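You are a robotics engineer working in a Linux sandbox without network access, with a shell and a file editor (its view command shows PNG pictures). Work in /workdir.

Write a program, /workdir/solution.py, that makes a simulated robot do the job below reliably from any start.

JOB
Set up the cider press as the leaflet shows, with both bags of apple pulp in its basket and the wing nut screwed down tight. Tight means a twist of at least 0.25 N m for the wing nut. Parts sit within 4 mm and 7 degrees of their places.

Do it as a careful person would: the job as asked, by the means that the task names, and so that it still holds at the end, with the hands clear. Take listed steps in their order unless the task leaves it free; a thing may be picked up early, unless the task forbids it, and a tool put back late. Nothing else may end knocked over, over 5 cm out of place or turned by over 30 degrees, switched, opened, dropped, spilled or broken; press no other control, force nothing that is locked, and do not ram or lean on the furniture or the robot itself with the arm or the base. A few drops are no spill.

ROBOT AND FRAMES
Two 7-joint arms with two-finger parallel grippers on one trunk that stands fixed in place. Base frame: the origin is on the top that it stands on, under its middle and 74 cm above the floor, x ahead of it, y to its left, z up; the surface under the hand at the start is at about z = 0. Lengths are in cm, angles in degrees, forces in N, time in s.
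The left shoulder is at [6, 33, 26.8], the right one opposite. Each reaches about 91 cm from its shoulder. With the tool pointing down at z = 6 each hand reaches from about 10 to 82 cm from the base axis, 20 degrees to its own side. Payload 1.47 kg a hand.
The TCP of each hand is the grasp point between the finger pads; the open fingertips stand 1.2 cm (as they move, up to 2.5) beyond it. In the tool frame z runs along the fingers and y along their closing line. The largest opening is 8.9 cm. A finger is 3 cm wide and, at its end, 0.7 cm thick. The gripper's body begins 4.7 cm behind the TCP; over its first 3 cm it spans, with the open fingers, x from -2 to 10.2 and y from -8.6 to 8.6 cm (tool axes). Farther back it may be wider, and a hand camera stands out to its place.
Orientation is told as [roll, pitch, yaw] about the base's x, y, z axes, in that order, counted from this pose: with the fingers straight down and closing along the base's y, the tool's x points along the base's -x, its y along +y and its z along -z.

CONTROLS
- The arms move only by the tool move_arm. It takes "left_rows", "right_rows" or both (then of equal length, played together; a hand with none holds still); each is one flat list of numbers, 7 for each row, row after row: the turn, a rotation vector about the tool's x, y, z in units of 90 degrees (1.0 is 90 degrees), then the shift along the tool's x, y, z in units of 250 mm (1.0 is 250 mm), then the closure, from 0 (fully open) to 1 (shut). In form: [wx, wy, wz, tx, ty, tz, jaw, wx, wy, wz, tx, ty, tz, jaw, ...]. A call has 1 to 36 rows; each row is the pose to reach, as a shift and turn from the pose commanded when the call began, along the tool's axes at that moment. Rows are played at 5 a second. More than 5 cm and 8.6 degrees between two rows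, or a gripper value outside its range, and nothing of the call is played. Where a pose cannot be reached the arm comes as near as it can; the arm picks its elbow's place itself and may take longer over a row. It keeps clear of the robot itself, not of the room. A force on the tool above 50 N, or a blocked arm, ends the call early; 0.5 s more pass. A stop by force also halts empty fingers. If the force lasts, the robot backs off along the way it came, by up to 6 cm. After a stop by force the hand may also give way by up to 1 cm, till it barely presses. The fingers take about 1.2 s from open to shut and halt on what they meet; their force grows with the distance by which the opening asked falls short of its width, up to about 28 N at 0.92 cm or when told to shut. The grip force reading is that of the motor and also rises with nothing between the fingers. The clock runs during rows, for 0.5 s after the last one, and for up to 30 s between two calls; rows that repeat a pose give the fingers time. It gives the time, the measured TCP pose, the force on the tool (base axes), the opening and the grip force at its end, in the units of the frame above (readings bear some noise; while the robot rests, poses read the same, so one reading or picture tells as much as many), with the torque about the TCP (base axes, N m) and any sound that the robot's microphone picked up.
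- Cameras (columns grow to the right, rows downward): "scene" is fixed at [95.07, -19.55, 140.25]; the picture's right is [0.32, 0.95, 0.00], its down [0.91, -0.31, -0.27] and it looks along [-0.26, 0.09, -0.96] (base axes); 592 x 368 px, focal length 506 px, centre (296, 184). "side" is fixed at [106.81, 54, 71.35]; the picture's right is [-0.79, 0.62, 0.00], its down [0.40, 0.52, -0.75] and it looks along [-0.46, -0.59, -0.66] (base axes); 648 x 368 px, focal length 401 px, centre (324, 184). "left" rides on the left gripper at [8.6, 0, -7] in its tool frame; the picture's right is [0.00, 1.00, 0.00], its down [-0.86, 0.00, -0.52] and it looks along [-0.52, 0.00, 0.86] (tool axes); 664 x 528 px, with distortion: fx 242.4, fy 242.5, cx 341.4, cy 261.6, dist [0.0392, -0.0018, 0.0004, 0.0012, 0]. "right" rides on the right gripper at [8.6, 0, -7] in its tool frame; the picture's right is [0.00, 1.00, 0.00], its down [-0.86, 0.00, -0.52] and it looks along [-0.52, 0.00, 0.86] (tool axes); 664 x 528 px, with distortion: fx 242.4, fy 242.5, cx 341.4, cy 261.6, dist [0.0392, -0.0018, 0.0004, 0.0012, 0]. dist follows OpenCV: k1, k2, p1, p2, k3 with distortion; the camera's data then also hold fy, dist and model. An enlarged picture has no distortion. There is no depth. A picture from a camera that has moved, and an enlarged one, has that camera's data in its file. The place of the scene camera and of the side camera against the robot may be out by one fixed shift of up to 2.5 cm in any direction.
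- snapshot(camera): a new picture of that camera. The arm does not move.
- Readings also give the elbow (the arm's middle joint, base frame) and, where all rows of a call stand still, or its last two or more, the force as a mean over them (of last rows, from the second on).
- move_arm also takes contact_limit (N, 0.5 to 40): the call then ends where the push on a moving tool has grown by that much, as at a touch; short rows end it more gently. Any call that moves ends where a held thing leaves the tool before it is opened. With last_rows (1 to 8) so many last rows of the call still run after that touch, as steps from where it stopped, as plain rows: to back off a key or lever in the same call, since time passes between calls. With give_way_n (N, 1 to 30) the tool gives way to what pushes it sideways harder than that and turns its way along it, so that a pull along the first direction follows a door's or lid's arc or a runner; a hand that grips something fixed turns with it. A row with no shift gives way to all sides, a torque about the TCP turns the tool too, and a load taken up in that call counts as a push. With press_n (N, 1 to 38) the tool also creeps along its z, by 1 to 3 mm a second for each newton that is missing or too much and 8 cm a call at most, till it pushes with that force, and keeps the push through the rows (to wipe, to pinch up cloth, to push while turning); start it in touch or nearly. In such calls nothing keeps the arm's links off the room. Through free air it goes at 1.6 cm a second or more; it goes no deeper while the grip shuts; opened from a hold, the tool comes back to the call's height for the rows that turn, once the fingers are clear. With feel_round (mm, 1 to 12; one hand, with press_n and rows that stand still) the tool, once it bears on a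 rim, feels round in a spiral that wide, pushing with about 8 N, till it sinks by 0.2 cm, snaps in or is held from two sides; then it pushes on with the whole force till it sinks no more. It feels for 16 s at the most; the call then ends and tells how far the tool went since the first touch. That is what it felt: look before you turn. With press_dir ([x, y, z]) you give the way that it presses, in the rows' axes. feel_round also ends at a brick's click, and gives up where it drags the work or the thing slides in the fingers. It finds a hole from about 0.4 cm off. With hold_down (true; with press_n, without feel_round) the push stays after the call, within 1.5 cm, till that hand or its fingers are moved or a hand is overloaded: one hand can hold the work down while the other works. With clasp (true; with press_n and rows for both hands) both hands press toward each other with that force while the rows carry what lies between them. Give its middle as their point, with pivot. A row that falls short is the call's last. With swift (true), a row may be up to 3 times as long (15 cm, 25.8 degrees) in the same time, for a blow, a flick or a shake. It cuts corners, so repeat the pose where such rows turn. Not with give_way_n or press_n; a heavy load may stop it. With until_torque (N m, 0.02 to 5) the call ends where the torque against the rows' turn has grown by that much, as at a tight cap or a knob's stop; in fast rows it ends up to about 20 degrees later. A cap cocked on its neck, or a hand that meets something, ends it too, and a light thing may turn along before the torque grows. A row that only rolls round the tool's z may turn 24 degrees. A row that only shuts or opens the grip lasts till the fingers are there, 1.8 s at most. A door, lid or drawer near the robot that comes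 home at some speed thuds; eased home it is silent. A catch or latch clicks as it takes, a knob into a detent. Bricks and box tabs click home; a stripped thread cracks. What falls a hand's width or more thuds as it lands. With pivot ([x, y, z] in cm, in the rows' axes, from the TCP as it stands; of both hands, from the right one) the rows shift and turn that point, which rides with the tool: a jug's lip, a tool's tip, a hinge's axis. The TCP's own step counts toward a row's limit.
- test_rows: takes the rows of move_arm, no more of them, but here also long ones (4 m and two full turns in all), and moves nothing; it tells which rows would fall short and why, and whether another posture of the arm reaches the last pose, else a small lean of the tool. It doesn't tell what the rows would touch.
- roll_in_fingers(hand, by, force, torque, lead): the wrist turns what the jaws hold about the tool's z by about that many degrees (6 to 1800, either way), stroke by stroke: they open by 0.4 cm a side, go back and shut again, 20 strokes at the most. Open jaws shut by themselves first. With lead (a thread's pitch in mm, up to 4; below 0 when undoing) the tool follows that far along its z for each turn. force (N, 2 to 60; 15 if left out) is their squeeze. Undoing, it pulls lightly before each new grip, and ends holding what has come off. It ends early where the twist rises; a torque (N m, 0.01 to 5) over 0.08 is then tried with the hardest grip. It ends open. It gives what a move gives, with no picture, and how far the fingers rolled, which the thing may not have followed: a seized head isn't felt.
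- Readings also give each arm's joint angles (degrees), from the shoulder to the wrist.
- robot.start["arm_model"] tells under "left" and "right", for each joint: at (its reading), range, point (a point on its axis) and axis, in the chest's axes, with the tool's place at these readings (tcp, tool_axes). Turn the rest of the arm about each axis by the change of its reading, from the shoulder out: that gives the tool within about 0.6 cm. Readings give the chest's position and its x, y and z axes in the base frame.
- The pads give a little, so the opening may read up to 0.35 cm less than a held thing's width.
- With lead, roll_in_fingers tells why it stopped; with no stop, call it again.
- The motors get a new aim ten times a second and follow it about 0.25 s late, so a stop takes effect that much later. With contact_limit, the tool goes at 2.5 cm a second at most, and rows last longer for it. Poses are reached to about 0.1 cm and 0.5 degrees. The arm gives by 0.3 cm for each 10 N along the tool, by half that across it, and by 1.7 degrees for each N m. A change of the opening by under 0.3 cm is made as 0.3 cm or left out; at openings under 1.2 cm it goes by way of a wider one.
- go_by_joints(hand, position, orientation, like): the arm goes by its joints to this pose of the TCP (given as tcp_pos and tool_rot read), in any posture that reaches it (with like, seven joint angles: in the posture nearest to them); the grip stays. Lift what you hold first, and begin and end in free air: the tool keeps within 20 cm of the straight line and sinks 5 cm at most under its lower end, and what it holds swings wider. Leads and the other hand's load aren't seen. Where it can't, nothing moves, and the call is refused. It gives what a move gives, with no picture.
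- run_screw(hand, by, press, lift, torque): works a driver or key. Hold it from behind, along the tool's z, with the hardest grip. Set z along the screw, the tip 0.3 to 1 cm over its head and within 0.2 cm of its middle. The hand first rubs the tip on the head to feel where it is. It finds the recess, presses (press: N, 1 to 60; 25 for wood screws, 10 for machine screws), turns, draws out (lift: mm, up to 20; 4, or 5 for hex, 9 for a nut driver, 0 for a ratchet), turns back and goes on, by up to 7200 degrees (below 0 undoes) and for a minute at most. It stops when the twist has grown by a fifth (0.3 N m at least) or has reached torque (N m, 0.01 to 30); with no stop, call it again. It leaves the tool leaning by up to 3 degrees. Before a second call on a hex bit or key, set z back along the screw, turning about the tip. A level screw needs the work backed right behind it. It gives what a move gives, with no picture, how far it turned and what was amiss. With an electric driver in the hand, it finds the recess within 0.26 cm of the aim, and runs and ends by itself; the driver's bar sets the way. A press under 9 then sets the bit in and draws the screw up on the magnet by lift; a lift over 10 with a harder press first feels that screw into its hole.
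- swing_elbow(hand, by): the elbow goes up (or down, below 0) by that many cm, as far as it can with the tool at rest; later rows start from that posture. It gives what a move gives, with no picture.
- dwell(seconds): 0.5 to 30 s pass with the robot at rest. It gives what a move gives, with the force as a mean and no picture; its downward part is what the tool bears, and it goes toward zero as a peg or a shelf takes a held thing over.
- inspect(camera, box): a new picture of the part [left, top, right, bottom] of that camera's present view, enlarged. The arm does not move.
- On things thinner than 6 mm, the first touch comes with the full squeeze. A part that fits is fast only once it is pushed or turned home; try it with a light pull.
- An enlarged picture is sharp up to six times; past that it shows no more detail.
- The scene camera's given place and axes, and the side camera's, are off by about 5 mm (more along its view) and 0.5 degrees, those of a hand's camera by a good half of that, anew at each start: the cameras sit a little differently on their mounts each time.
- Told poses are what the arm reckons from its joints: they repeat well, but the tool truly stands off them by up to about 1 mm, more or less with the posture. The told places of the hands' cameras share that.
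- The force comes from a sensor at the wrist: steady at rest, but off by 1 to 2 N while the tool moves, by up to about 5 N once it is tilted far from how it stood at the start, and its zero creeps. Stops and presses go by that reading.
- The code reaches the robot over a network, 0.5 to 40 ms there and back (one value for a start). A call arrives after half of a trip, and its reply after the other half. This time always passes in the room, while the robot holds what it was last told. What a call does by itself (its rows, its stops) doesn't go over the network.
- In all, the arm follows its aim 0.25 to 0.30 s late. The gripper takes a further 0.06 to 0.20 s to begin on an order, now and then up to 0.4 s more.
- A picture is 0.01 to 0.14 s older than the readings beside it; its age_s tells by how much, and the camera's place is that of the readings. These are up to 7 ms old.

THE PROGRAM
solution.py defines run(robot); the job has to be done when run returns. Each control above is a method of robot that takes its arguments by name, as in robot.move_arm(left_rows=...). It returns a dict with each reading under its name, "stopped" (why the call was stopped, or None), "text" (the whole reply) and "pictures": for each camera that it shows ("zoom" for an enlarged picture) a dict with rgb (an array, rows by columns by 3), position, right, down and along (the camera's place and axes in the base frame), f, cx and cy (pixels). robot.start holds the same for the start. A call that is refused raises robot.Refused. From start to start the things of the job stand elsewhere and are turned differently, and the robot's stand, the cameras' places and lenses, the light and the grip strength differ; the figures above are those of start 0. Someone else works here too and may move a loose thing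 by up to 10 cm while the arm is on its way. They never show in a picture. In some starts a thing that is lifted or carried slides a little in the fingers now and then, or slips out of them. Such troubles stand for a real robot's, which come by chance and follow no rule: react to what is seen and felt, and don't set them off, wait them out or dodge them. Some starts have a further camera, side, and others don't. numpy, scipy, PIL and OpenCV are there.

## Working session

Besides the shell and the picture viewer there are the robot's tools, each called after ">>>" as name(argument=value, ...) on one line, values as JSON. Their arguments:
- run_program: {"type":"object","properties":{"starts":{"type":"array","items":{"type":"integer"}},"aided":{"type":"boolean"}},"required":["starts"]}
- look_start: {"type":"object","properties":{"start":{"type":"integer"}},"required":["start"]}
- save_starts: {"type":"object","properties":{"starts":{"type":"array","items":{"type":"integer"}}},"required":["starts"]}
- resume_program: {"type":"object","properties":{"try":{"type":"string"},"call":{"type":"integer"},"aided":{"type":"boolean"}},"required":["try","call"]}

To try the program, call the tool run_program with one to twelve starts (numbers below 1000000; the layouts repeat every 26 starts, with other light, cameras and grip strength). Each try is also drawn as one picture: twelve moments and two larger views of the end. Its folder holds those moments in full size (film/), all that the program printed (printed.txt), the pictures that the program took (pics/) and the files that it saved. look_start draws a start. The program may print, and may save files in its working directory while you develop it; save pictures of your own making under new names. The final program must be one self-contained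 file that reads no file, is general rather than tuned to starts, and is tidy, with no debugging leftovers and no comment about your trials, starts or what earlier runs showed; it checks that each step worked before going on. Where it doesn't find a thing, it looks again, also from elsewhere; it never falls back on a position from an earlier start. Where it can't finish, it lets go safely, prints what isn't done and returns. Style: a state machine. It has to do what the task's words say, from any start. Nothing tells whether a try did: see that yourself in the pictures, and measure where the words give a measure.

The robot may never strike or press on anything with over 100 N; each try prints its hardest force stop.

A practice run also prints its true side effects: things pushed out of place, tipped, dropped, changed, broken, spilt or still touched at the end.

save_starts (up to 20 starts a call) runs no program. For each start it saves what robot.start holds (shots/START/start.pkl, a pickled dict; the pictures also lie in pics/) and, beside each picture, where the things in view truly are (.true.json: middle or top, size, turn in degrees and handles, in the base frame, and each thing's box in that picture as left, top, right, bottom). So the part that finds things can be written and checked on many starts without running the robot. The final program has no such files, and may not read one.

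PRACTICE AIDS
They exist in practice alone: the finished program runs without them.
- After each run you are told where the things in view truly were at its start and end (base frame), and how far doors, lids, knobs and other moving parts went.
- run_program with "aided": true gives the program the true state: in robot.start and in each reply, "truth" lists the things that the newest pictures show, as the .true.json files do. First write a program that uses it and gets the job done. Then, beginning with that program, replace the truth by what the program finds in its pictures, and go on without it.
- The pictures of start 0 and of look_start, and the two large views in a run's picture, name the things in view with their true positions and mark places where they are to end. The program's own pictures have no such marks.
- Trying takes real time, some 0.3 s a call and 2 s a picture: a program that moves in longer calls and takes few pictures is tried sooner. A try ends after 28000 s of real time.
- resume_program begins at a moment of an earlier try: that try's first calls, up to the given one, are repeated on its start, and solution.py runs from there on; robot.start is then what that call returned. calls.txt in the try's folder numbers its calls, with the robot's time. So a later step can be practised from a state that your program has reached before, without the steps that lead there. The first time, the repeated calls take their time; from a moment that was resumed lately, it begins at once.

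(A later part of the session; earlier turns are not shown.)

```bash
cd /workdir && cat build.sh && wc -l dev/*.py
```

```text
#!/bin/bash
# build.sh dev|final [extra files]
cd /workdir/dev
if [ "$1" = final ]; then cat p1.py p2.py p3.py p4.py p5.py p6.py | grep -v '#dbg$' > ../solution.py
else shift; cat p1.py p2.py p3.py p4.py p5.py p6.py truth.py dbg.py "$@" > ../solution.py; fi
python -m py_compile ../solution.py && wc -l ../solution.py
    64 dev/dbg.py
    13 dev/e1.py
    27 dev/e2.py
    20 dev/e3.py
    38 dev/e4.py
    15 dev/e5.py
    50 dev/e6.py
    26 dev/e7.py
    49 dev/kin.py
    69 dev/lib.py
    82 dev/lib0.py
    94 dev/p1.py
   247 dev/p2.py
   366 dev/p3.py
   343 dev/p4.py
   115 dev/p5.py
   522 dev/p6.py
     7 dev/resume.py
    22 dev/score.py
     9 dev/sheet.py
    13 dev/t1.py
    23 dev/t10.py
    11 dev/t11.py
    11 dev/t12.py
     9 dev/t13.py
    11 dev/t14.py
     5 dev/t15.py
     3 dev/t16.py
     4 dev/t17.py
    13 dev/t18.py
     6 dev/t19.py
     8 dev/t2.py
    33 dev/t20.py
    15 dev/t21.py
     7 dev/t22.py
    39 dev/t23.py
     4 dev/t24.py
    16 dev/t25.py
    24 dev/t3.py
     8 dev/t30.py
     8 dev/t31.py
     8 dev/t32.py
     8 dev/t33.py
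     8 dev/t34.py
    18 dev/t35.py
    10 dev/t36.py
    15 dev/t37.py
    10 dev/t38.py
    22 dev/t4.py
    22 dev/t5.py
    11 dev/t6.py
    14 dev/t7.py
    12 dev/t8.py
    36 dev/t9.py
    13 dev/t_dbg.py
    20 dev/t_plan.py
    22 dev/truth.py
    20 dev/viz.py
    93 dev/x1.py
    26 dev/x2.py
    12 dev/x3.py
    21 dev/x4.py
    10 dev/x5.py
   104 dev/x6.py
    58 dev/x7.py
    20 dev/x8.py
     7 dev/x_bias.py
    37 dev/xa.py
    10 dev/xb.py
  3116 total
```

```bash
cd /workdir && cat dev/p1*.py dev/p2*.py
```

```text
"""Set up the cider press as its leaflet shows, then screw the wing nut down.

Lengths are in cm and angles in degrees. A pose is a 4 x 4 matrix in the robot's base frame.
The press frame stands on the table under the spindle, with x toward the spout.
"""
import itertools
import math
from collections import defaultdict
from dataclasses import dataclass
from functools import cached_property, lru_cache

import cv2
import numpy as np
from scipy.spatial import ConvexHull
from scipy.spatial.transform import Rotation

TRAY_FLOOR = 0.4
SPINDLE_TOP = 22.3
TALLEST_PART = 10.4
FULL_OPENING = 8.88
ANY_TURN = 24
PLUMB_TILT = -15
TABLE = [(x, y) for x in (22, 46, 70, 94) for y in (-60, -36, -12, 12, 36, 60)]
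TOOL_AT_REST = np.diag([-1.0, 1.0, -1.0])


class Trouble(Exception):
    """A step did not go as planned."""


class OutOfReach(Trouble):
    """An arm cannot get to a place; it has not moved."""


# ---------------------------------------------------------------- poses

def wrap(angle):
    return (angle + 180) % 360 - 180


def frame(x=0.0, y=0.0, z=0.0, yaw=0.0):
    c, s = math.cos(math.radians(yaw)), math.sin(math.radians(yaw))
    return np.array([[c, -s, 0, x], [s, c, 0, y], [0, 0, 1, z], [0, 0, 0, 1.0]])


def tool_frame(position, heading, tilt=0.0):
    """Fingers down, camera toward `heading`; `tilt` turns about the closing line and lowers the camera."""
    c, s = math.cos(math.radians(tilt)), math.sin(math.radians(tilt))
    return frame(*position, heading) @ np.array([[c, 0, -s, 0], [0, -1, 0, 0], [-s, 0, -c, 0], [0, 0, 0, 1.0]])


def raised(pose, by):
    return frame(z=by) @ pose


def moved(pose, points):
    return points @ np.swapaxes(pose[..., :3, :3], -1, -2) + pose[..., None, :3, 3]


def yaw_of(pose):
    return math.degrees(math.atan2(pose[1, 0], pose[0, 0]))


def lean_of(pose):
    return math.degrees(math.acos(min(1.0, pose[2, 2])))


def upright(pose):
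    return frame(*pose[:3, 3], yaw_of(pose))


def heading_of(tool):
    return math.degrees(math.atan2(tool[0, 1], -tool[1, 1]))


def tilt_of(tool):
    return math.degrees(math.atan2(-tool[2, 0], -tool[2, 2]))


def apart(a, b):
    """Distance and angle between two poses."""
    turn = Rotation.from_matrix(a[:3, :3].T @ b[:3, :3]).magnitude()
    return np.linalg.norm(a[:3, 3] - b[:3, 3]), math.degrees(turn)


def between(a, b, share):
    pose = np.eye(4)
    turn = Rotation.from_matrix(a[:3, :3].T @ b[:3, :3]).as_rotvec()
    pose[:3, :3] = a[:3, :3] @ Rotation.from_rotvec(turn * share).as_matrix()
    pose[:3, 3] = a[:3, 3] + (b[:3, 3] - a[:3, 3]) * share
    return pose


inverse = np.linalg.inv


# ---------------------------------------------------------------- shapes

def unit(vectors):
    return vectors / (np.linalg.norm(vectors, axis=-1, keepdims=True) + 1e-12)


def arc(radius, first=0.0, last=360.0, steps=None, x=0.0, y=0.0):
    steps = steps or max(3, math.ceil(abs(last - first) / min(12, 20 / radius)))
    angles = np.radians(np.linspace(first, last, steps + 1))
    return np.c_[x + radius * np.cos(angles), y + radius * np.sin(angles)]


def oblong(length, width, x=0.0, y=0.0, turn=0.0):
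    corners = np.array([[1, 1, 0], [-1, 1, 0], [-1, -1, 0], [1, -1, 0], [1, 1, 0]]) * [length / 2, width / 2, 0]
    return moved(frame(yaw=turn), corners + [x, y, 0])[:, :2]


def half_ring(inner, outer, chord, rounding=0.01):
    """Outline of the part of a ring that lies beyond x = chord, with rounded corners."""
    a, b = (math.degrees(math.acos((chord + rounding) / radius)) for radius in (outer - rounding, inner + rounding))
    half = np.concatenate([arc(outer, 0, a, 20)[:-1], arc(rounding, a, 180, 4, *arc(outer - rounding, a, a)[0]),
                           arc(rounding, 180, 180 + b, 3, *arc(inner + rounding, b, b)[0])[:-1], arc(inner, b, 0, 6)])
    return np.r_[half, half[-2::-1] * [1, -1]]


def level(outline, z):
    return np.c_[outline, np.full(len(outline), z)]


def slab(low, high):
    """Corners of a body between two rectangles, each given as x0, x1, y0, y1, z."""
    return np.array([[[[x, y, r[4]] for y in r[2:4]] for x in r[:2]] for r in (low, high)], float)


def planes_of(bodies):
    """The bounding planes of convex bodies, filled up to the same count for each."""
    planes = [np.unique(ConvexHull(body.reshape(-1, 3)).equations.round(4), axis=0) for body in bodies]
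    return np.array([np.resize(each, (max(map(len, planes)), 4)) for each in planes], np.float32)


class Shape:
    """A rigid thing: convex bodies that take up room, edges that a camera can see, and patches of known colour."""

    def __init__(self):
        self.bodies, self.patches = [], []
        self.symmetry = 1                   # how many turns about the upright leave it the same
        self.search_step = 0.5
        self.edges = np.zeros((0, 5, 3))    # middle, direction, the normals of its two faces, length

    @cached_property
    def planes(self):
        return planes_of(self.bodies)

    @cached_property
    def yaws(self):
        """The turns in which it is sought."""
        return np.arange(0, 360 / self.symmetry, 10) if self.symmetry < ANY_TURN else [0]

    @cached_property
    def corners(self):
        return np.concatenate(self.bodies)

    def lines(self, starts, ends, one_face, other_face):
        lengths = np.linalg.norm(ends - starts, axis=-1).ravel()
        counts = np.ceil(lengths / 0.4 + 1e-6).astype(int)
        starts, ends, one_face, other_face = (np.repeat(np.broadcast_to(a, starts.shape).reshape(-1, 3), counts, 0)
                                              for a in (starts, ends, one_face, other_face))
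        shares = np.concatenate([(np.arange(count) + 0.5) / count for count in counts])[:, None]
        sizes = np.repeat(lengths / counts, counts)[:, None] * np.ones(3)
        self.edges = np.r_[self.edges, np.stack([starts + shares * (ends - starts), unit(ends - starts), one_face, other_face, sizes], 1)]

    def surface(self, rings):
        """The edges of a surface through closed outlines, the outside lying to the right of their run from the first to the last."""
        grid = np.array(rings, float)
        up, round_ = np.diff(grid, axis=0), np.diff(grid, axis=1)
        normals = unit(np.cross(round_[:-1] + round_[1:], up[:, :-1] + up[:, 1:]))
        cap = np.broadcast_to([0, 0, 1.0], normals[:1].shape)
        self.lines(grid[:, :-1], grid[:, 1:], np.r_[-cap, normals], np.r_[normals, cap])
        self.lines(grid[:-1, :-1], grid[1:, :-1], np.roll(normals, 1, axis=1), normals)

    def turned(self, profile, x=0.0, y=0.0):
        """A surface of revolution through (radius, z) pairs, from its foot up."""
        steps = len(arc(max(radius for radius, _ in profile))) - 1
        self.surface([level(arc(radius, steps=steps, x=x, y=y), z) for radius, z in profile])

    def mark(self, outline, z):
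        """A line on a level face."""
        self.lines(level(outline[:-1], z), level(outline[1:], z), [0, 0, 1.0], [0, 0, -1.0])

    def body(self, outline, low, high):
        self.bodies.append(np.r_[level(outline, low), level(outline, high)])

    def box(self, outline, low, high):
        self.body(outline[:-1], low, high)
        self.surface([level(outline, low), level(outline, high)])

    def drum(self, radius, low, high, x=0.0, y=0.0):
        self.body(arc(radius, steps=14, x=x, y=y)[:-1], low, high)
        self.turned([(radius, low), (radius, high)], x, y)

    def wall(self, inner, outer, low, high, first=0, last=360, pieces=16):
        cuts = np.linspace(first, last, pieces + 1)
        for a, b in zip(cuts, cuts[1:]):
            self.body(np.r_[arc(outer, a, b, 2), arc(inner / math.cos(math.radians(b - a) / 2), a, b, 1)], low, high)

    def rod(self, start, end, radius, ball=0.0):
        """A round bar with a ball at its end."""
        start, end = np.array(start, float), np.array(end, float)
        length, pose = np.linalg.norm(end - start), frame(*start)
        pose[:3, :3] = Rotation.align_vectors([end - start], [[0, 0, 1]])[0].as_matrix()
        profile = [(radius, 0), (radius, length)] if not ball else [(radius, 0)] + [
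            (r, length + z) for r, z in arc(ball, -math.degrees(math.acos(radius / ball)), 85, 9)]
        self.surface([moved(pose, level(arc(r, steps=20), z)) for r, z in profile])
        self.bodies.append(moved(pose, np.r_[level(arc(radius, steps=6), 0), level(arc(radius, steps=6), length)]))
        if ball:
            self.bodies.append(end + np.concatenate([level(arc(r, steps=6), z) for r, z in arc(ball, -60, 60, 2)]))

    def paint(self, colour, outline, z):
        self.patches += [(colour, point) for point in level(np.array(outline, float), z)]


def build_shapes():
    shapes = defaultdict(Shape)

    pan, rim, spout, spindle = shapes["pan"], shapes["pan rim"], shapes["pan spout"], shapes["spindle"]
    for shape in (pan, rim):
        shape.turned([(8.6, 4.0), (9.1, 5.9), (8.68, 5.9), (8.22, 4.5)])
        shape.body(arc(8.6, steps=16), 4.0, 4.5)
        shape.wall(8.6, 9.0, 4.5, 5.9)
        shape.paint("red", arc(8.0, steps=12), 4.5)
        shape.paint("red", arc(8.85, steps=12), 5.9)
    for shape in (pan, rim, spindle):
        shape.turned([(0.7, 4.5), (0.7, 22.1), (0.6, SPINDLE_TOP)])
        shape.body(arc(0.7, steps=12), 4.5, 22.2)
    spindle.paint("grey", arc(0.35, steps=4), SPINDLE_TOP)
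    for shape in (pan, spout):
        for k in range(6):
            shape.surface([level(oblong(length, 1.0, 7.72 - length / 2, turn=30 + 60 * k), z) for length, z in ((0.54, 4.5), (0.36, 5.2))])
        shape.mark(arc(0.38, 60, 300, 8, x=7.88), 4.5)
        shape.rod((8.6, 0, 4.3), (10.2, 0, 3.8), 0.45, 0.5)
    spout.paint("black", [(7.85, 0)], 4.5)
    spout.paint("brass", [(10, 0)], 4.3)

    drain = shapes["drain plate"]
    drain.turned([(5.85, 0), (5.7, 0.6)])
    drain.body(arc(5.7, steps=16), 0, 0.6)
    drain.drum(1.3, 0.6, 2.4)
    drain.mark(arc(0.77), 2.32)
    drain.paint("grey", np.r_[arc(3.7, steps=6), arc(4.65, steps=10)], 0.6)

    basket = shapes["basket half"]
    for k in range(-4, 5):
        basket.box(oblong(0.76, 1.7, 6.35, turn=20 * k), 0, 10)
    for z in (1.15, 2.25, 7.9, 9.1):
        basket.mark(arc(6.87, -84, 84), z)
    for side in (1, -1):
        basket.drum(0.75, 7.1, 9.05, 1.15, 7.98 * side)
        basket.mark(arc(0.45, x=1.15, y=7.98 * side), 9.05)
    basket.paint("oak", arc(6.35, -80, 80, 8), 10)
    basket.paint("black", [(1.15, 8), (1.15, -8)], 9.0)

    staple = shapes["staple"]
    staple.box(oblong(3.5, 0.75), 2.5, 4.15)
    for side in (1, -1):
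        staple.drum(0.25, 0, 2.5, 1.15 * side)
    staple.paint("brass", [(-1, 0), (0, 0), (1, 0)], 4.2)
    shapes["staple holder"].box(oblong(4.4, 1.8), -0.2, 2.38)

    bag = shapes["bag"]
    bag.surface([level(half_ring(1.6 + inset, 5.6 - inset, 0.32 + inset, 0.6 - inset), z)
                 for inset, z in ((0.35, 0.1), (0.05, 0.33), (0, 0.55), (0, 6.5), (0.1, 6.76), (0.35, 6.9))])
    bag.wall(1.7, 5.55, 0, 6.8, -78, 78, 5)
    for radius, z, span in ((3.61, 7.07, 66), (3.79, 7.07, 66), (5.65, 4.55, 78), (5.65, 2.35, 78)):
        bag.mark(arc(radius, -span, span), z)
    bag.paint("burlap", np.r_[arc(2.7, -60, 60, 3), arc(4.6, -70, 70, 5)], 7)

    moon = shapes["half-moon plate"]
    moon.surface([level(half_ring(1.0, 5.75, 0.15), z) for z in (0, 1.2)])
    moon.wall(1.0, 5.75, 0, 1.2, -82, 82, 5)
    moon.box(oblong(1.5, 7.2, 3.0), 1.2, 2.8)
    moon.paint("beech", [(3, y) for y in (-2.8, -1.4, 0, 1.4, 2.8)], 2.8)
    moon.paint("beech", [(1.1, 4.4), (1.1, 2.4), (1.1, -2.4), (1.1, -4.4), (4.8, 0)], 1.2)

    shapes["block"].box(oblong(9.2, 2.6), 0, 2.6)
    shapes["block"].paint("walnut", [(x, 0) for x in (-3.6, -1.8, 0, 1.8, 3.6)], 2.6)

    thrust = shapes["thrust plate"]
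    thrust.drum(4.0, 0, 0.5)
    thrust.drum(1.5, 0.9, 2.0)
    thrust.mark(arc(0.8), 1.94)
    thrust.paint("black", arc(2.9, steps=10), 0.5)

    washer = shapes["washer"]
    washer.drum(1.7, 0, 0.4)
    washer.mark(arc(0.84), 0.4)
    washer.paint("brass", arc(1.3, steps=8), 0.4)
    shapes["washer holder"].box(oblong(4.9, 2.15), -0.8, 0)

    nut = shapes["wing nut"]
    nut.drum(1.6, 0, 3.2)
    nut.mark(arc(0.85), 3.2)
    for side in (1, -1):
        nut.rod((1.6 * side, 0, 1.15), (4.6 * side, 0, 1.45), 0.42, 0.8)
    nut.paint("crimson", arc(1.25, steps=6), 3.2)
    nut.paint("crimson", [(4.65, 0), (-4.65, 0)], 1.6)

    leaflet = shapes["leaflet"]
    ridge = np.array([(9.65, 0.2), (-5.3, 26.4), (-9.65, 0.2)])
    cuts = np.r_[-9.65, np.linspace(-5.3, 9.65, 7)]
    for span in zip(cuts, cuts[1:]):
        leaflet.bodies.append(np.array([(x, y, z) for x in span for y in (-21, 21) for z in (0, np.interp(x, *ridge[::-1].T))]))
    board = np.array([(x, y, z) for (x, z), y in zip(ridge[[0, 0, 1, 1, 0]], (-21, 21, 21, -21, -21))])
    leaflet.lines(board[:-1], board[1:], [0, 0, 1.0], [0, 0, -1.0])
    leaflet.patches = [("paper", board[0] + up * (board[3] - board[0]) + [0.1, y, 0]) for up in np.linspace(0.03, 0.97, 5) for y in np.linspace(1, 41, 7)]
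    leaflet.search_step, leaflet.yaws = 1.0, np.arange(-80, 81, 10)

    for name in ("staple", "washer"):
        part, holder, both = shapes[name], shapes[name + " holder"], shapes[name + " with holder"]
        both.bodies, both.patches, both.edges = part.bodies + holder.bodies, part.patches, np.r_[part.edges, holder.edges]
        part.symmetry = holder.symmetry = both.symmetry = 2
        part.search_step = both.search_step = 0.35
    shapes["block"].symmetry = nut.symmetry = 2
    rim.symmetry = spindle.symmetry = drain.symmetry = thrust.symmetry = washer.symmetry = ANY_TURN
    return dict(shapes)


SHAPES = build_shapes()


@dataclass(eq=False)
class Thing:
    name: str
    pose: np.ndarray
    holder: "Thing" = None
    plan: "Plan" = None     # how it was put on the press

    @property
    def shape(self):
        return SHAPES[self.name]

    def bodies(self):
        return [moved(self.pose, body) for body in self.shape.bodies]

    def corners(self):
        return moved(self.pose, self.shape.corners)
```

```bash
cd /workdir && cat dev/p3.py
```

```text
# ---------------------------------------------------------------- the gripper and the room around it

def finger_reach(opening):
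    """How far the fingertips stand beyond the TCP."""
    return math.sqrt(5.5 ** 2 - (opening / 2 - 0.89) ** 2) - 3.0


def gripper_bodies(opening):
    tip, half = finger_reach(opening), opening / 2
    knuckle = 5.3 + 0.39 * opening
    finger = [slab((-1.5, 1.5, half, half + 0.7, tip), (-1.5, 1.5, half, half + 0.7, tip - 4)),
              slab((-0.8, 0.8, half, half + 1.45, tip - 1), (-0.8, 0.8, half, half + 1.45, tip - 4)),
              slab((-1.45, 1.45, half + 0.2, half + 1.6, tip - 4), (-1.45, 1.45, half, half + 3.2, tip - 6.2)),
              slab((-0.7, 0.7, half + 1, half + 3, tip - 5.7), (-0.7, 0.7, half + 1, knuckle, tip - 6.8)),
              slab((-0.7, 0.7, 4, knuckle, tip - 6.8), (-0.7, 0.7, 4, knuckle, tip - 9))]
    return finger + [body * [1, -1, 1] for body in finger] + [
        slab((-2, 2.8, -5.2, 5.2, -4.7), (-3.7, 3.8, -5.2, 5.2, -15)),
        slab((-3.8, 3.8, -5.5, 5.5, -15), (-4.5, 4.5, -5.5, 5.5, -24)),
        slab((-5.6, -3.2, -1.5, 1.5, -8.3), (-5.6, -3.2, -1.5, 1.5, -12)),
        slab((9.2, 9.9, -1.5, 1.5, -6.6), (7.4, 11.2, -1.5, 1.5, -8.2)),
        slab((7.5, 11.1, -1.5, 1.5, -8.2), (3.5, 5.5, -0.6, 0.6, -12.5))]


@lru_cache(maxsize=None)
def gripper_skin(opening):
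    """Points all over the outside of the gripper, in the tool frame."""
    skin = []
    for corners in gripper_bodies(opening):
        shares = [np.linspace(0, 1, 2 + int(np.linalg.norm(np.diff(corners, axis=k), axis=3).max() / 1.1)) for k in range(3)]
        grid = np.stack(np.meshgrid(*shares), -1).reshape(-1, 3)
        grid = grid[((grid == 0) | (grid == 1)).any(1)]
        weights = np.stack([1 - grid, grid], 2)
        skin.append(np.einsum("na,nb,nc,abcd->nd", weights[:, 0], weights[:, 1], weights[:, 2], corners))
    return np.concatenate(skin)


class Relief:
    """Height map of what stands on the table. The hand comes and goes vertically, so this tells what it meets."""
    CELL = 0.2
    CORNER = np.array([-25.0, -100.0])

    def __init__(self, bodies):
        self.heights = np.zeros((700, 1000), np.float32)
        self.grown = {}
        for body in sorted(bodies, key=lambda body: body[:, 2].max()):
            cells = np.round((body[:, :2] - self.CORNER) / self.CELL * 16).astype(np.int32)[:, ::-1]
            cv2.fillConvexPoly(self.heights, cv2.convexHull(cells.copy()), float(body[:, 2].max()), shift=4)

    def headroom(self, points, margin):
        """Least height of each set of points over anything within `margin` of them."""
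        if margin not in self.grown:
            size = 2 * round(margin / self.CELL) + 1
            self.grown[margin] = cv2.dilate(self.heights, cv2.getStructuringElement(cv2.MORPH_ELLIPSE, (size, size)))
        cells = np.round((points[..., :2] - self.CORNER) / self.CELL).astype(int)
        cells = np.clip(cells, 0, np.array(self.heights.shape) - 1)
        return (points[..., 2] - self.grown[margin][cells[..., 0], cells[..., 1]]).min(-1)

    def crowding(self, poses, opening):
        """A cost for each tool pose that grows as things come near the gripper; infinite where they touch."""
        skin = gripper_skin(round(opening, 1))
        fingers, rest = moved(poses, skin[skin[:, 2] > -1.6]), moved(poses, skin[skin[:, 2] <= -1.6])
        cost = np.zeros(len(poses))
        for margin, price in ((0.0, np.inf), (0.2, 6), (0.4, 3), (0.8, 1.5), (1.4, 0.7), (2.2, 0.3)):
            tight = (self.headroom(fingers, margin) < 0.05) | (self.headroom(rest, margin) < 0.2 + 0.6 * margin)
            cost[tight] += price
        return cost


# ---------------------------------------------------------------- the arms

def spin(axis, angle):
    """Rotation matrices about one unit axis, for an array of angles in radians."""
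    k = np.array([[0, -axis[2], axis[1]], [axis[2], 0, -axis[0]], [-axis[1], axis[0], 0]])
    return np.eye(3) + np.sin(angle)[:, None, None] * k + (1 - np.cos(angle))[:, None, None] * (k @ k)


class Chain:
    """Kinematics of one arm, for many postures at once."""

    def __init__(self, start, side):
        model, chest = start["arm_model"][side], np.array(start["chest axes"], float)
        self.at = np.array(model["at"], float)
        self.range = np.array(model["range"], float)
        self.points = np.array(model["point"]) @ chest + start["chest position"]
        self.axes = np.array(model["axis"]) @ chest
        self.axes /= np.linalg.norm(self.axes, axis=1, keepdims=True)
        self.tcp = np.array(model["tcp"]) @ chest + start["chest position"]
        self.tool = (np.array(model["tool_axes"]) @ chest).T
        self.shoulder = self.points[0]
        self.sense = np.sign(self.axes[0, 2])

    def forward(self, q):
        turn, shift = np.tile(np.eye(3), (len(q), 1, 1)), np.zeros((len(q), 3))
        points, axes = [], []
        for j in range(7):
            points.append(turn @ self.points[j] + shift)
            axes.append(turn @ self.axes[j])
            turn = turn @ spin(self.axes[j], np.radians(q[:, j] - self.at[j]))
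            shift = points[-1] - turn @ self.points[j]
        return turn @ self.tcp + shift, turn @ self.tool, np.stack(points, 1), np.stack(axes, 1)

    def solve(self, poses):
        """Elbow-up joint angles for tool poses, with each one's remaining error in cm."""
        pos, rot = poses[:, :3, 3], poses[:, :3, :3]
        out = pos - 24 * rot[:, :, 2] - self.shoulder
        bearing = np.degrees(np.arctan2(out[:, 1], out[:, 0]))
        facing = np.degrees(np.arctan2(rot[:, 1, 1], rot[:, 0, 1])) + 90
        q = np.tile([0.0, 10, 0, 110, 0, 70, 0], (len(pos), 1))
        q[:, 0], q[:, 6] = self.sense * bearing, -self.sense * wrap(facing - bearing)
        free = [0, 1, 3, 4, 5, 6]
        for _ in range(18):
            p, r, points, axes = self.forward(q)
            error = np.c_[pos - p, 10 * np.cross(r, rot, axis=1).sum(2)]
            jac = np.concatenate([np.cross(axes, p[:, None] - points), 20 * axes], 2)[:, free]
            step = np.linalg.solve(jac @ jac.transpose(0, 2, 1) + 2 * np.eye(6), jac @ error[..., None])[..., 0]
            q[:, free] += np.degrees(step * np.minimum(1, 0.5 / (np.abs(step).max(1, keepdims=True) + 1e-9)))
            q[:, 3] = np.maximum(q[:, 3], 22)
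        q[:, 6] = wrap(q[:, 6])
        return q, np.linalg.norm(error, axis=1)


class Hand:
    """One arm: its latest readings, its moves and its camera."""

    def __init__(self, robot, side):
        self.robot, self.side = robot, side
        self.chain = Chain(robot.start, side)
        self.shift = self.mount_error = np.eye(4)     # corrections to the told places of the arm and of its camera
        self.read(robot.start)
        self.closure = 1 - min(1.0, self.opening / FULL_OPENING)
        self.lens = robot.start["pictures"][side]
        self.mount = inverse(self.pose) @ camera_pose(self.lens)
        self.outward = 1 if side == "left" else -1
        self.rest = self.polar(34, 8, 50)

    def polar(self, radius, bearing, z, tilt=0.0):
        """A tool pose about the shoulder, with the camera facing away; `bearing` counts toward the arm's own side."""
        bearing *= self.outward
        return tool_frame([*self.chain.shoulder[:2] + arc(radius, bearing, bearing)[0], z], bearing, tilt)

    def watch(self, point):
        """Rest from now on with the camera turned toward the point."""
        x, y, z = self.rest[:3, 3] - point
        self.rest = tool_frame(self.rest[:3, 3], math.degrees(math.atan2(y, x)), math.degrees(math.atan2(math.hypot(x, y) + 10, z + 3)) - 33)

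    def bearing(self, point):
        out = point - self.chain.shoulder
        return math.degrees(math.atan2(out[1], out[0]))

    def read(self, reply):
        self.pose = self.shift @ frame(*reply[self.side + "_tcp_pos"])
        self.pose[:3, :3] = Rotation.from_euler("xyz", reply[self.side + "_tool_rot"], degrees=True).as_matrix() @ TOOL_AT_REST
        self.force = np.array(reply[self.side + "_wrist_force"], float)
        self.opening = reply[self.side + "_gripper_width"]
        self.joints = np.array(reply[self.side + "_joint angles"], float)
        return reply

    def correct(self, shift, mount_error):
        self.pose = shift @ inverse(self.shift) @ self.pose
        self.shift, self.mount_error = shift, mount_error

    def play(self, poses, **guards):
        """Go through the poses in one call; tells why it was stopped, or None."""
        rows = []
        for step in inverse(self.pose) @ np.array(poses):
            rows += [*Rotation.from_matrix(step[:3, :3]).as_rotvec() / (math.pi / 2), *step[:3, 3] / 25, self.closure]
        return self.read(self.robot.move_arm(**{self.side + "_rows": [float(v) for v in rows]}, **guards))["stopped"]

    def set_opening(self, opening, rows=2):
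        self.closure = 1 - opening / FULL_OPENING
        self.play([self.pose] * rows)

    def follow(self, waypoints, pace=4.0):
        """Travel along the waypoints, gathering speed and losing it gently; `pace` is in cm a row."""
        for _ in range(6):
            route = [self.pose] + list(waypoints)
            marks = np.cumsum([0] + [max(gap / pace, turn / 7.5, 1e-6) for gap, turn in map(apart, route, route[1:])])
            count = math.ceil(marks[-1]) + (2 if marks[-1] > 0.5 else 0)
            speeds = np.minimum(1, np.minimum(np.arange(1, count + 1), np.arange(count, 0, -1)) / 3)
            shares = np.interp(np.cumsum(speeds)[:36] / speeds.sum() * marks[-1], marks, np.arange(len(route)))
            legs = np.minimum(shares.astype(int), len(route) - 2)
            poses = [between(route[k], route[k + 1], share - k) for k, share in zip(legs, shares)]
            stopped = self.play(poses)
            if stopped:
                raise Trouble(f"the {self.side} arm was stopped: {stopped}")
            gap, turn = apart(self.pose, poses[-1])
            if gap > 1.0 or turn > 4:
                raise Trouble(f"the {self.side} arm fell short by {gap:.1f} cm and {turn:.0f} degrees")
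            if count <= 36:
                return
            waypoints = route[legs[-1] + 1:]

    def settle(self, goal):
        """Go to a nearby pose and trim what is left of the way, unless something is touched."""
        for _ in range(3):
            gap, turn = apart(self.pose, goal)
            if gap < 0.07 and turn < 0.5 or self.feel(goal, 4.0):
                break

    def feel(self, goal, limit=5.0, pace=0.5):
        """Go straight to a pose slowly; True if something was touched on the way."""
        start = self.pose
        legs = math.ceil(apart(start, goal)[0] / 7 + 1e-6)
        for leg in range(1, legs + 1):
            end = between(start, goal, leg / legs)
            gap, turn = apart(self.pose, end)
            count = min(36, math.ceil(max(gap / pace, turn / 3) + 1e-6))
            if self.play([between(self.pose, end, k / count) for k in range(1, count + 1)], contact_limit=limit):
                return True
        if apart(self.pose, goal)[0] > 0.6:
            raise Trouble(f"the {self.side} arm fell short")
        return False

    def drag(self, motion, force):
        """Press down on what the fingertips touch, and move them sideways till they are felt to have made the motion."""
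        press = {"press_n": force, "press_dir": (-self.pose[2, :3]).tolist()}
        self.play([self.pose] * 4, **press)
        goal = motion @ self.pose
        for _ in range(7):
            goal[2, 3] = self.pose[2, 3]
            gap, turn = apart(self.pose, goal)
            if gap < 0.07 and turn < 0.8:
                break
            self.play([between(self.pose, goal, min(1, 0.35 / gap) * share) for share in (0.5, 1)], **press)

    def back_off(self, by):
        """Rise straight up from something that the fingers may still touch."""
        goal = raised(self.pose, by)
        for _ in range(3):
            if not self.play([between(self.pose, goal, share) for share in (0.1, 0.25, 0.5, 0.8, 1)]):
                return
        raise Trouble(f"the {self.side} hand does not come free")

    def posture(self, pose):
        """Joint angles with the elbow above the arm, and the shoulder not turned outward, where its housing sweeps the middle."""
        joints = self.chain.solve(pose[None])[0][0]
        return joints + max(0.0, -joints[0]) * np.array([1, 0, -1, 0, 0, 0, 0])

    def unfold(self, goal):
        """Go to a pose by the joints, which also tidies the arm's posture."""
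        orientation = Rotation.from_matrix(goal[:3, :3] @ TOOL_AT_REST).as_euler("xyz", degrees=True)
        self.read(self.robot.go_by_joints(hand=self.side, position=goal[:3, 3].tolist(), orientation=orientation.tolist(),
                                          like=self.posture(goal).tolist()))

    def drift(self):
        """By how many degrees the shoulder has strayed from that posture."""
        return abs(self.joints[0] - self.posture(self.pose)[0])

    def strain(self, poses, relief):
        """A cost for each tool pose that grows toward the arm's limits; infinite beyond them or where a link meets something."""
        joints, error = self.chain.solve(poses)
        room = np.minimum(joints - self.chain.range[:, 0], self.chain.range[:, 1] - joints).min(1)
        points = self.chain.forward(joints)[2]
        links = np.concatenate([points[:, [a]] + np.linspace(first, 1, 12)[:, None] * (points[:, [b]] - points[:, [a]])
                                for a, b, first in ((1, 3, 0.45), (3, 4, 0), (4, 6, 0))], 1)
        headroom = relief.headroom(links, 4.0)
        cost = np.clip(22 - room, 0, None) / 8 + np.clip(60 - joints[:, 3], 0, None) / 12 + np.clip(8 - headroom, 0, None) * 2
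        return np.where((error > 0.1) | (room < 4) | (headroom < 4.5), np.inf, cost)

    def flight(self, start, goal, relief, outline):
        """Poses that rise from `start`, swing about the shoulder over everything, and end above `goal`.

        `outline` holds the points of the gripper and its load. Gives None where the arm cannot follow.
        """
        shoulder = self.chain.shoulder
        ends = []
        for pose in (start, goal):
            out, bearing = pose[:3, 3] - shoulder, self.bearing(pose[:3, 3])
            roll = -self.chain.sense * self.chain.solve(pose[None])[0][0, 6]
            ends.append([math.hypot(*out[:2]), bearing, roll + wrap(heading_of(pose) - bearing - roll), tilt_of(pose), pose[2, 3]])
        a, b = np.array(ends)
        span = np.linalg.norm(goal[:2, 3] - start[:2, 3])
        ways = []
        for floor, tuck in itertools.product((TALLEST_PART * (span > 3), 0), (0, 10, 20)):
            count = 2 + int(max((span + 2 * tuck) / 1.5, np.abs(b - a)[2:4].max() / 7))
            steps = np.linspace(a, b, count)
            steps[:, 0] -= np.clip(steps[:, 0] - 34, 0, tuck) * np.sin(np.linspace(0, math.pi, count))
            poses = np.array([tool_frame([*shoulder[:2] + arc(radius, bearing, bearing, 1)[0], z], bearing + roll, tilt)
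                              for radius, bearing, roll, tilt, z in steps])
            points = moved(poses, outline)
            headroom = np.minimum(relief.headroom(points, 3.0), points[..., 2].min(1) - floor)
            least = poses[:, 2, 3] + np.maximum(0, 2.0 - headroom)
            poses[:, 2, 3] = np.minimum(np.maximum.accumulate(least), np.maximum.accumulate(least[::-1])[::-1])
            poses[:, 2, 3] = [max(z - 1.2 * abs(k - n) for n, z in enumerate(poses[:, 2, 3])) for k in range(count)]
            strain = self.strain(poses, relief)
            ways.append((strain.max() + tuck / 20 - floor / 5, list(poses)))
            if strain.max() < strain[[0, -1]].max() + 1 < np.inf:
                break
        strain, way = min(ways, key=lambda way: way[0])
        return way if np.isfinite(strain) else None

    def outline(self):
        return gripper_skin(round(max(self.opening, (1 - self.closure) * FULL_OPENING), 1))

    def fly(self, goal, relief, load=None):
        """Go over everything to a pose; `load` holds the points of what is carried, in the tool frame."""
        way = self.flight(self.pose, goal, relief, self.outline() if load is None else np.r_[self.outline(), load])
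        if way is None:
            raise OutOfReach(f"the {self.side} arm finds no way")
        if load is None and self.drift() > 14:
            self.follow(way[:1])
            self.unfold(self.pose)
        self.follow(way + [goal], 4.5 if load is None else 3.0)

    def park(self, relief):
        if apart(self.pose, self.rest)[0] < 1:
            return
        if self.flight(self.pose, self.rest, relief, self.outline()):
            self.fly(self.rest, relief)
        else:
            self.play([raised(self.pose, by) for by in np.arange(0, max(1, 38 - self.pose[2, 3]), 2)])
            self.unfold(self.rest)

    def aimed(self, point, turn, tilt, z, aside=0.0):
        """A tool pose at height z whose camera looks down on the point; `turn` counts from the arm's own direction.

        At PLUMB_TILT the camera stands straight above the point.
        """
        heading = self.bearing(point) + turn
        pose = tool_frame([0, 0, z], heading, tilt)
        pose[:2, 3] = (frame(*point, heading) @ frame(0.35 * (tilt - PLUMB_TILT), aside) - pose @ self.mount)[:2, 3]
        return pose

    def easiest(self, poses, costs, relief):
        """The cheapest of the poses that the arm can get to."""
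        costs = costs + self.strain(poses, relief)
        for k in np.argsort(costs)[:12]:
            if np.isfinite(costs[k]) and self.flight(self.pose, poses[k], relief, self.outline()):
                return poses[k]
        raise OutOfReach(f"the {self.side} arm cannot get over the place")

    def viewpoint(self, point, relief, tilt=0, z=30):
        """An easy tool pose from which the camera looks down on the point, if possible with that tilt and height."""
        poses = np.array([self.aimed(point, turn, lean, height) for turn in range(-120, 121, 30)
                          for lean in (0, PLUMB_TILT, -30) for height in (z, z - 6)])
        costs = [apart(pose, self.pose)[1] / 180 + abs(tilt_of(pose) - tilt) / 10 + (z - pose[2, 3]) / 8 for pose in poses]
        return self.easiest(poses, costs + relief.crowding(raised(poses, -2), FULL_OPENING), relief)

    def slopes(self, points):
        local = moved(inverse(self.pose @ self.mount), points)
        return local[:, :2] / np.maximum(local[:, 2:], 1.0)

    def overlooks(self, points):
        """Whether the camera sees the points from well above, and not behind the fingers."""
        across, down = self.slopes(points).T
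        steep = unit(points - (self.pose @ self.mount)[:3, 3])[:, 2] < -0.8
        return bool(np.all(steep & (np.abs(across) < 0.9) & (down > -0.9) & (down < 0.15)))

    def screen(self):
        return self.pose, planes_of(gripper_bodies(self.opening)[:-2])

    def view(self, picture):
        return View(picture, self.shift, self.mount_error, [self.screen()])

    def look(self, points, margin):
        """An enlarged view of the points, with a margin in cm around them."""
        slopes = self.slopes(np.concatenate([points + margin * step for step in np.r_[np.eye(3), -np.eye(3)]]))
        pixels = slopes * (1 + self.lens["dist"][0] * (slopes ** 2).sum(1, keepdims=True)) * self.lens["f"]
        size = np.array(self.lens["rgb"].shape[1::-1])
        pixels = np.clip(pixels + [self.lens["cx"], self.lens["cy"]], 0, size)
        half = max(1 / 5, *np.ptp(pixels, axis=0) / size) * size / 2
        middle = np.clip((pixels.min(0) + pixels.max(0)) / 2, half, size - half)
        box = np.r_[middle - half, middle + half].round().astype(int).tolist()
        return self.view(self.robot.inspect(camera=self.side, box=box)["pictures"]["zoom"])
```

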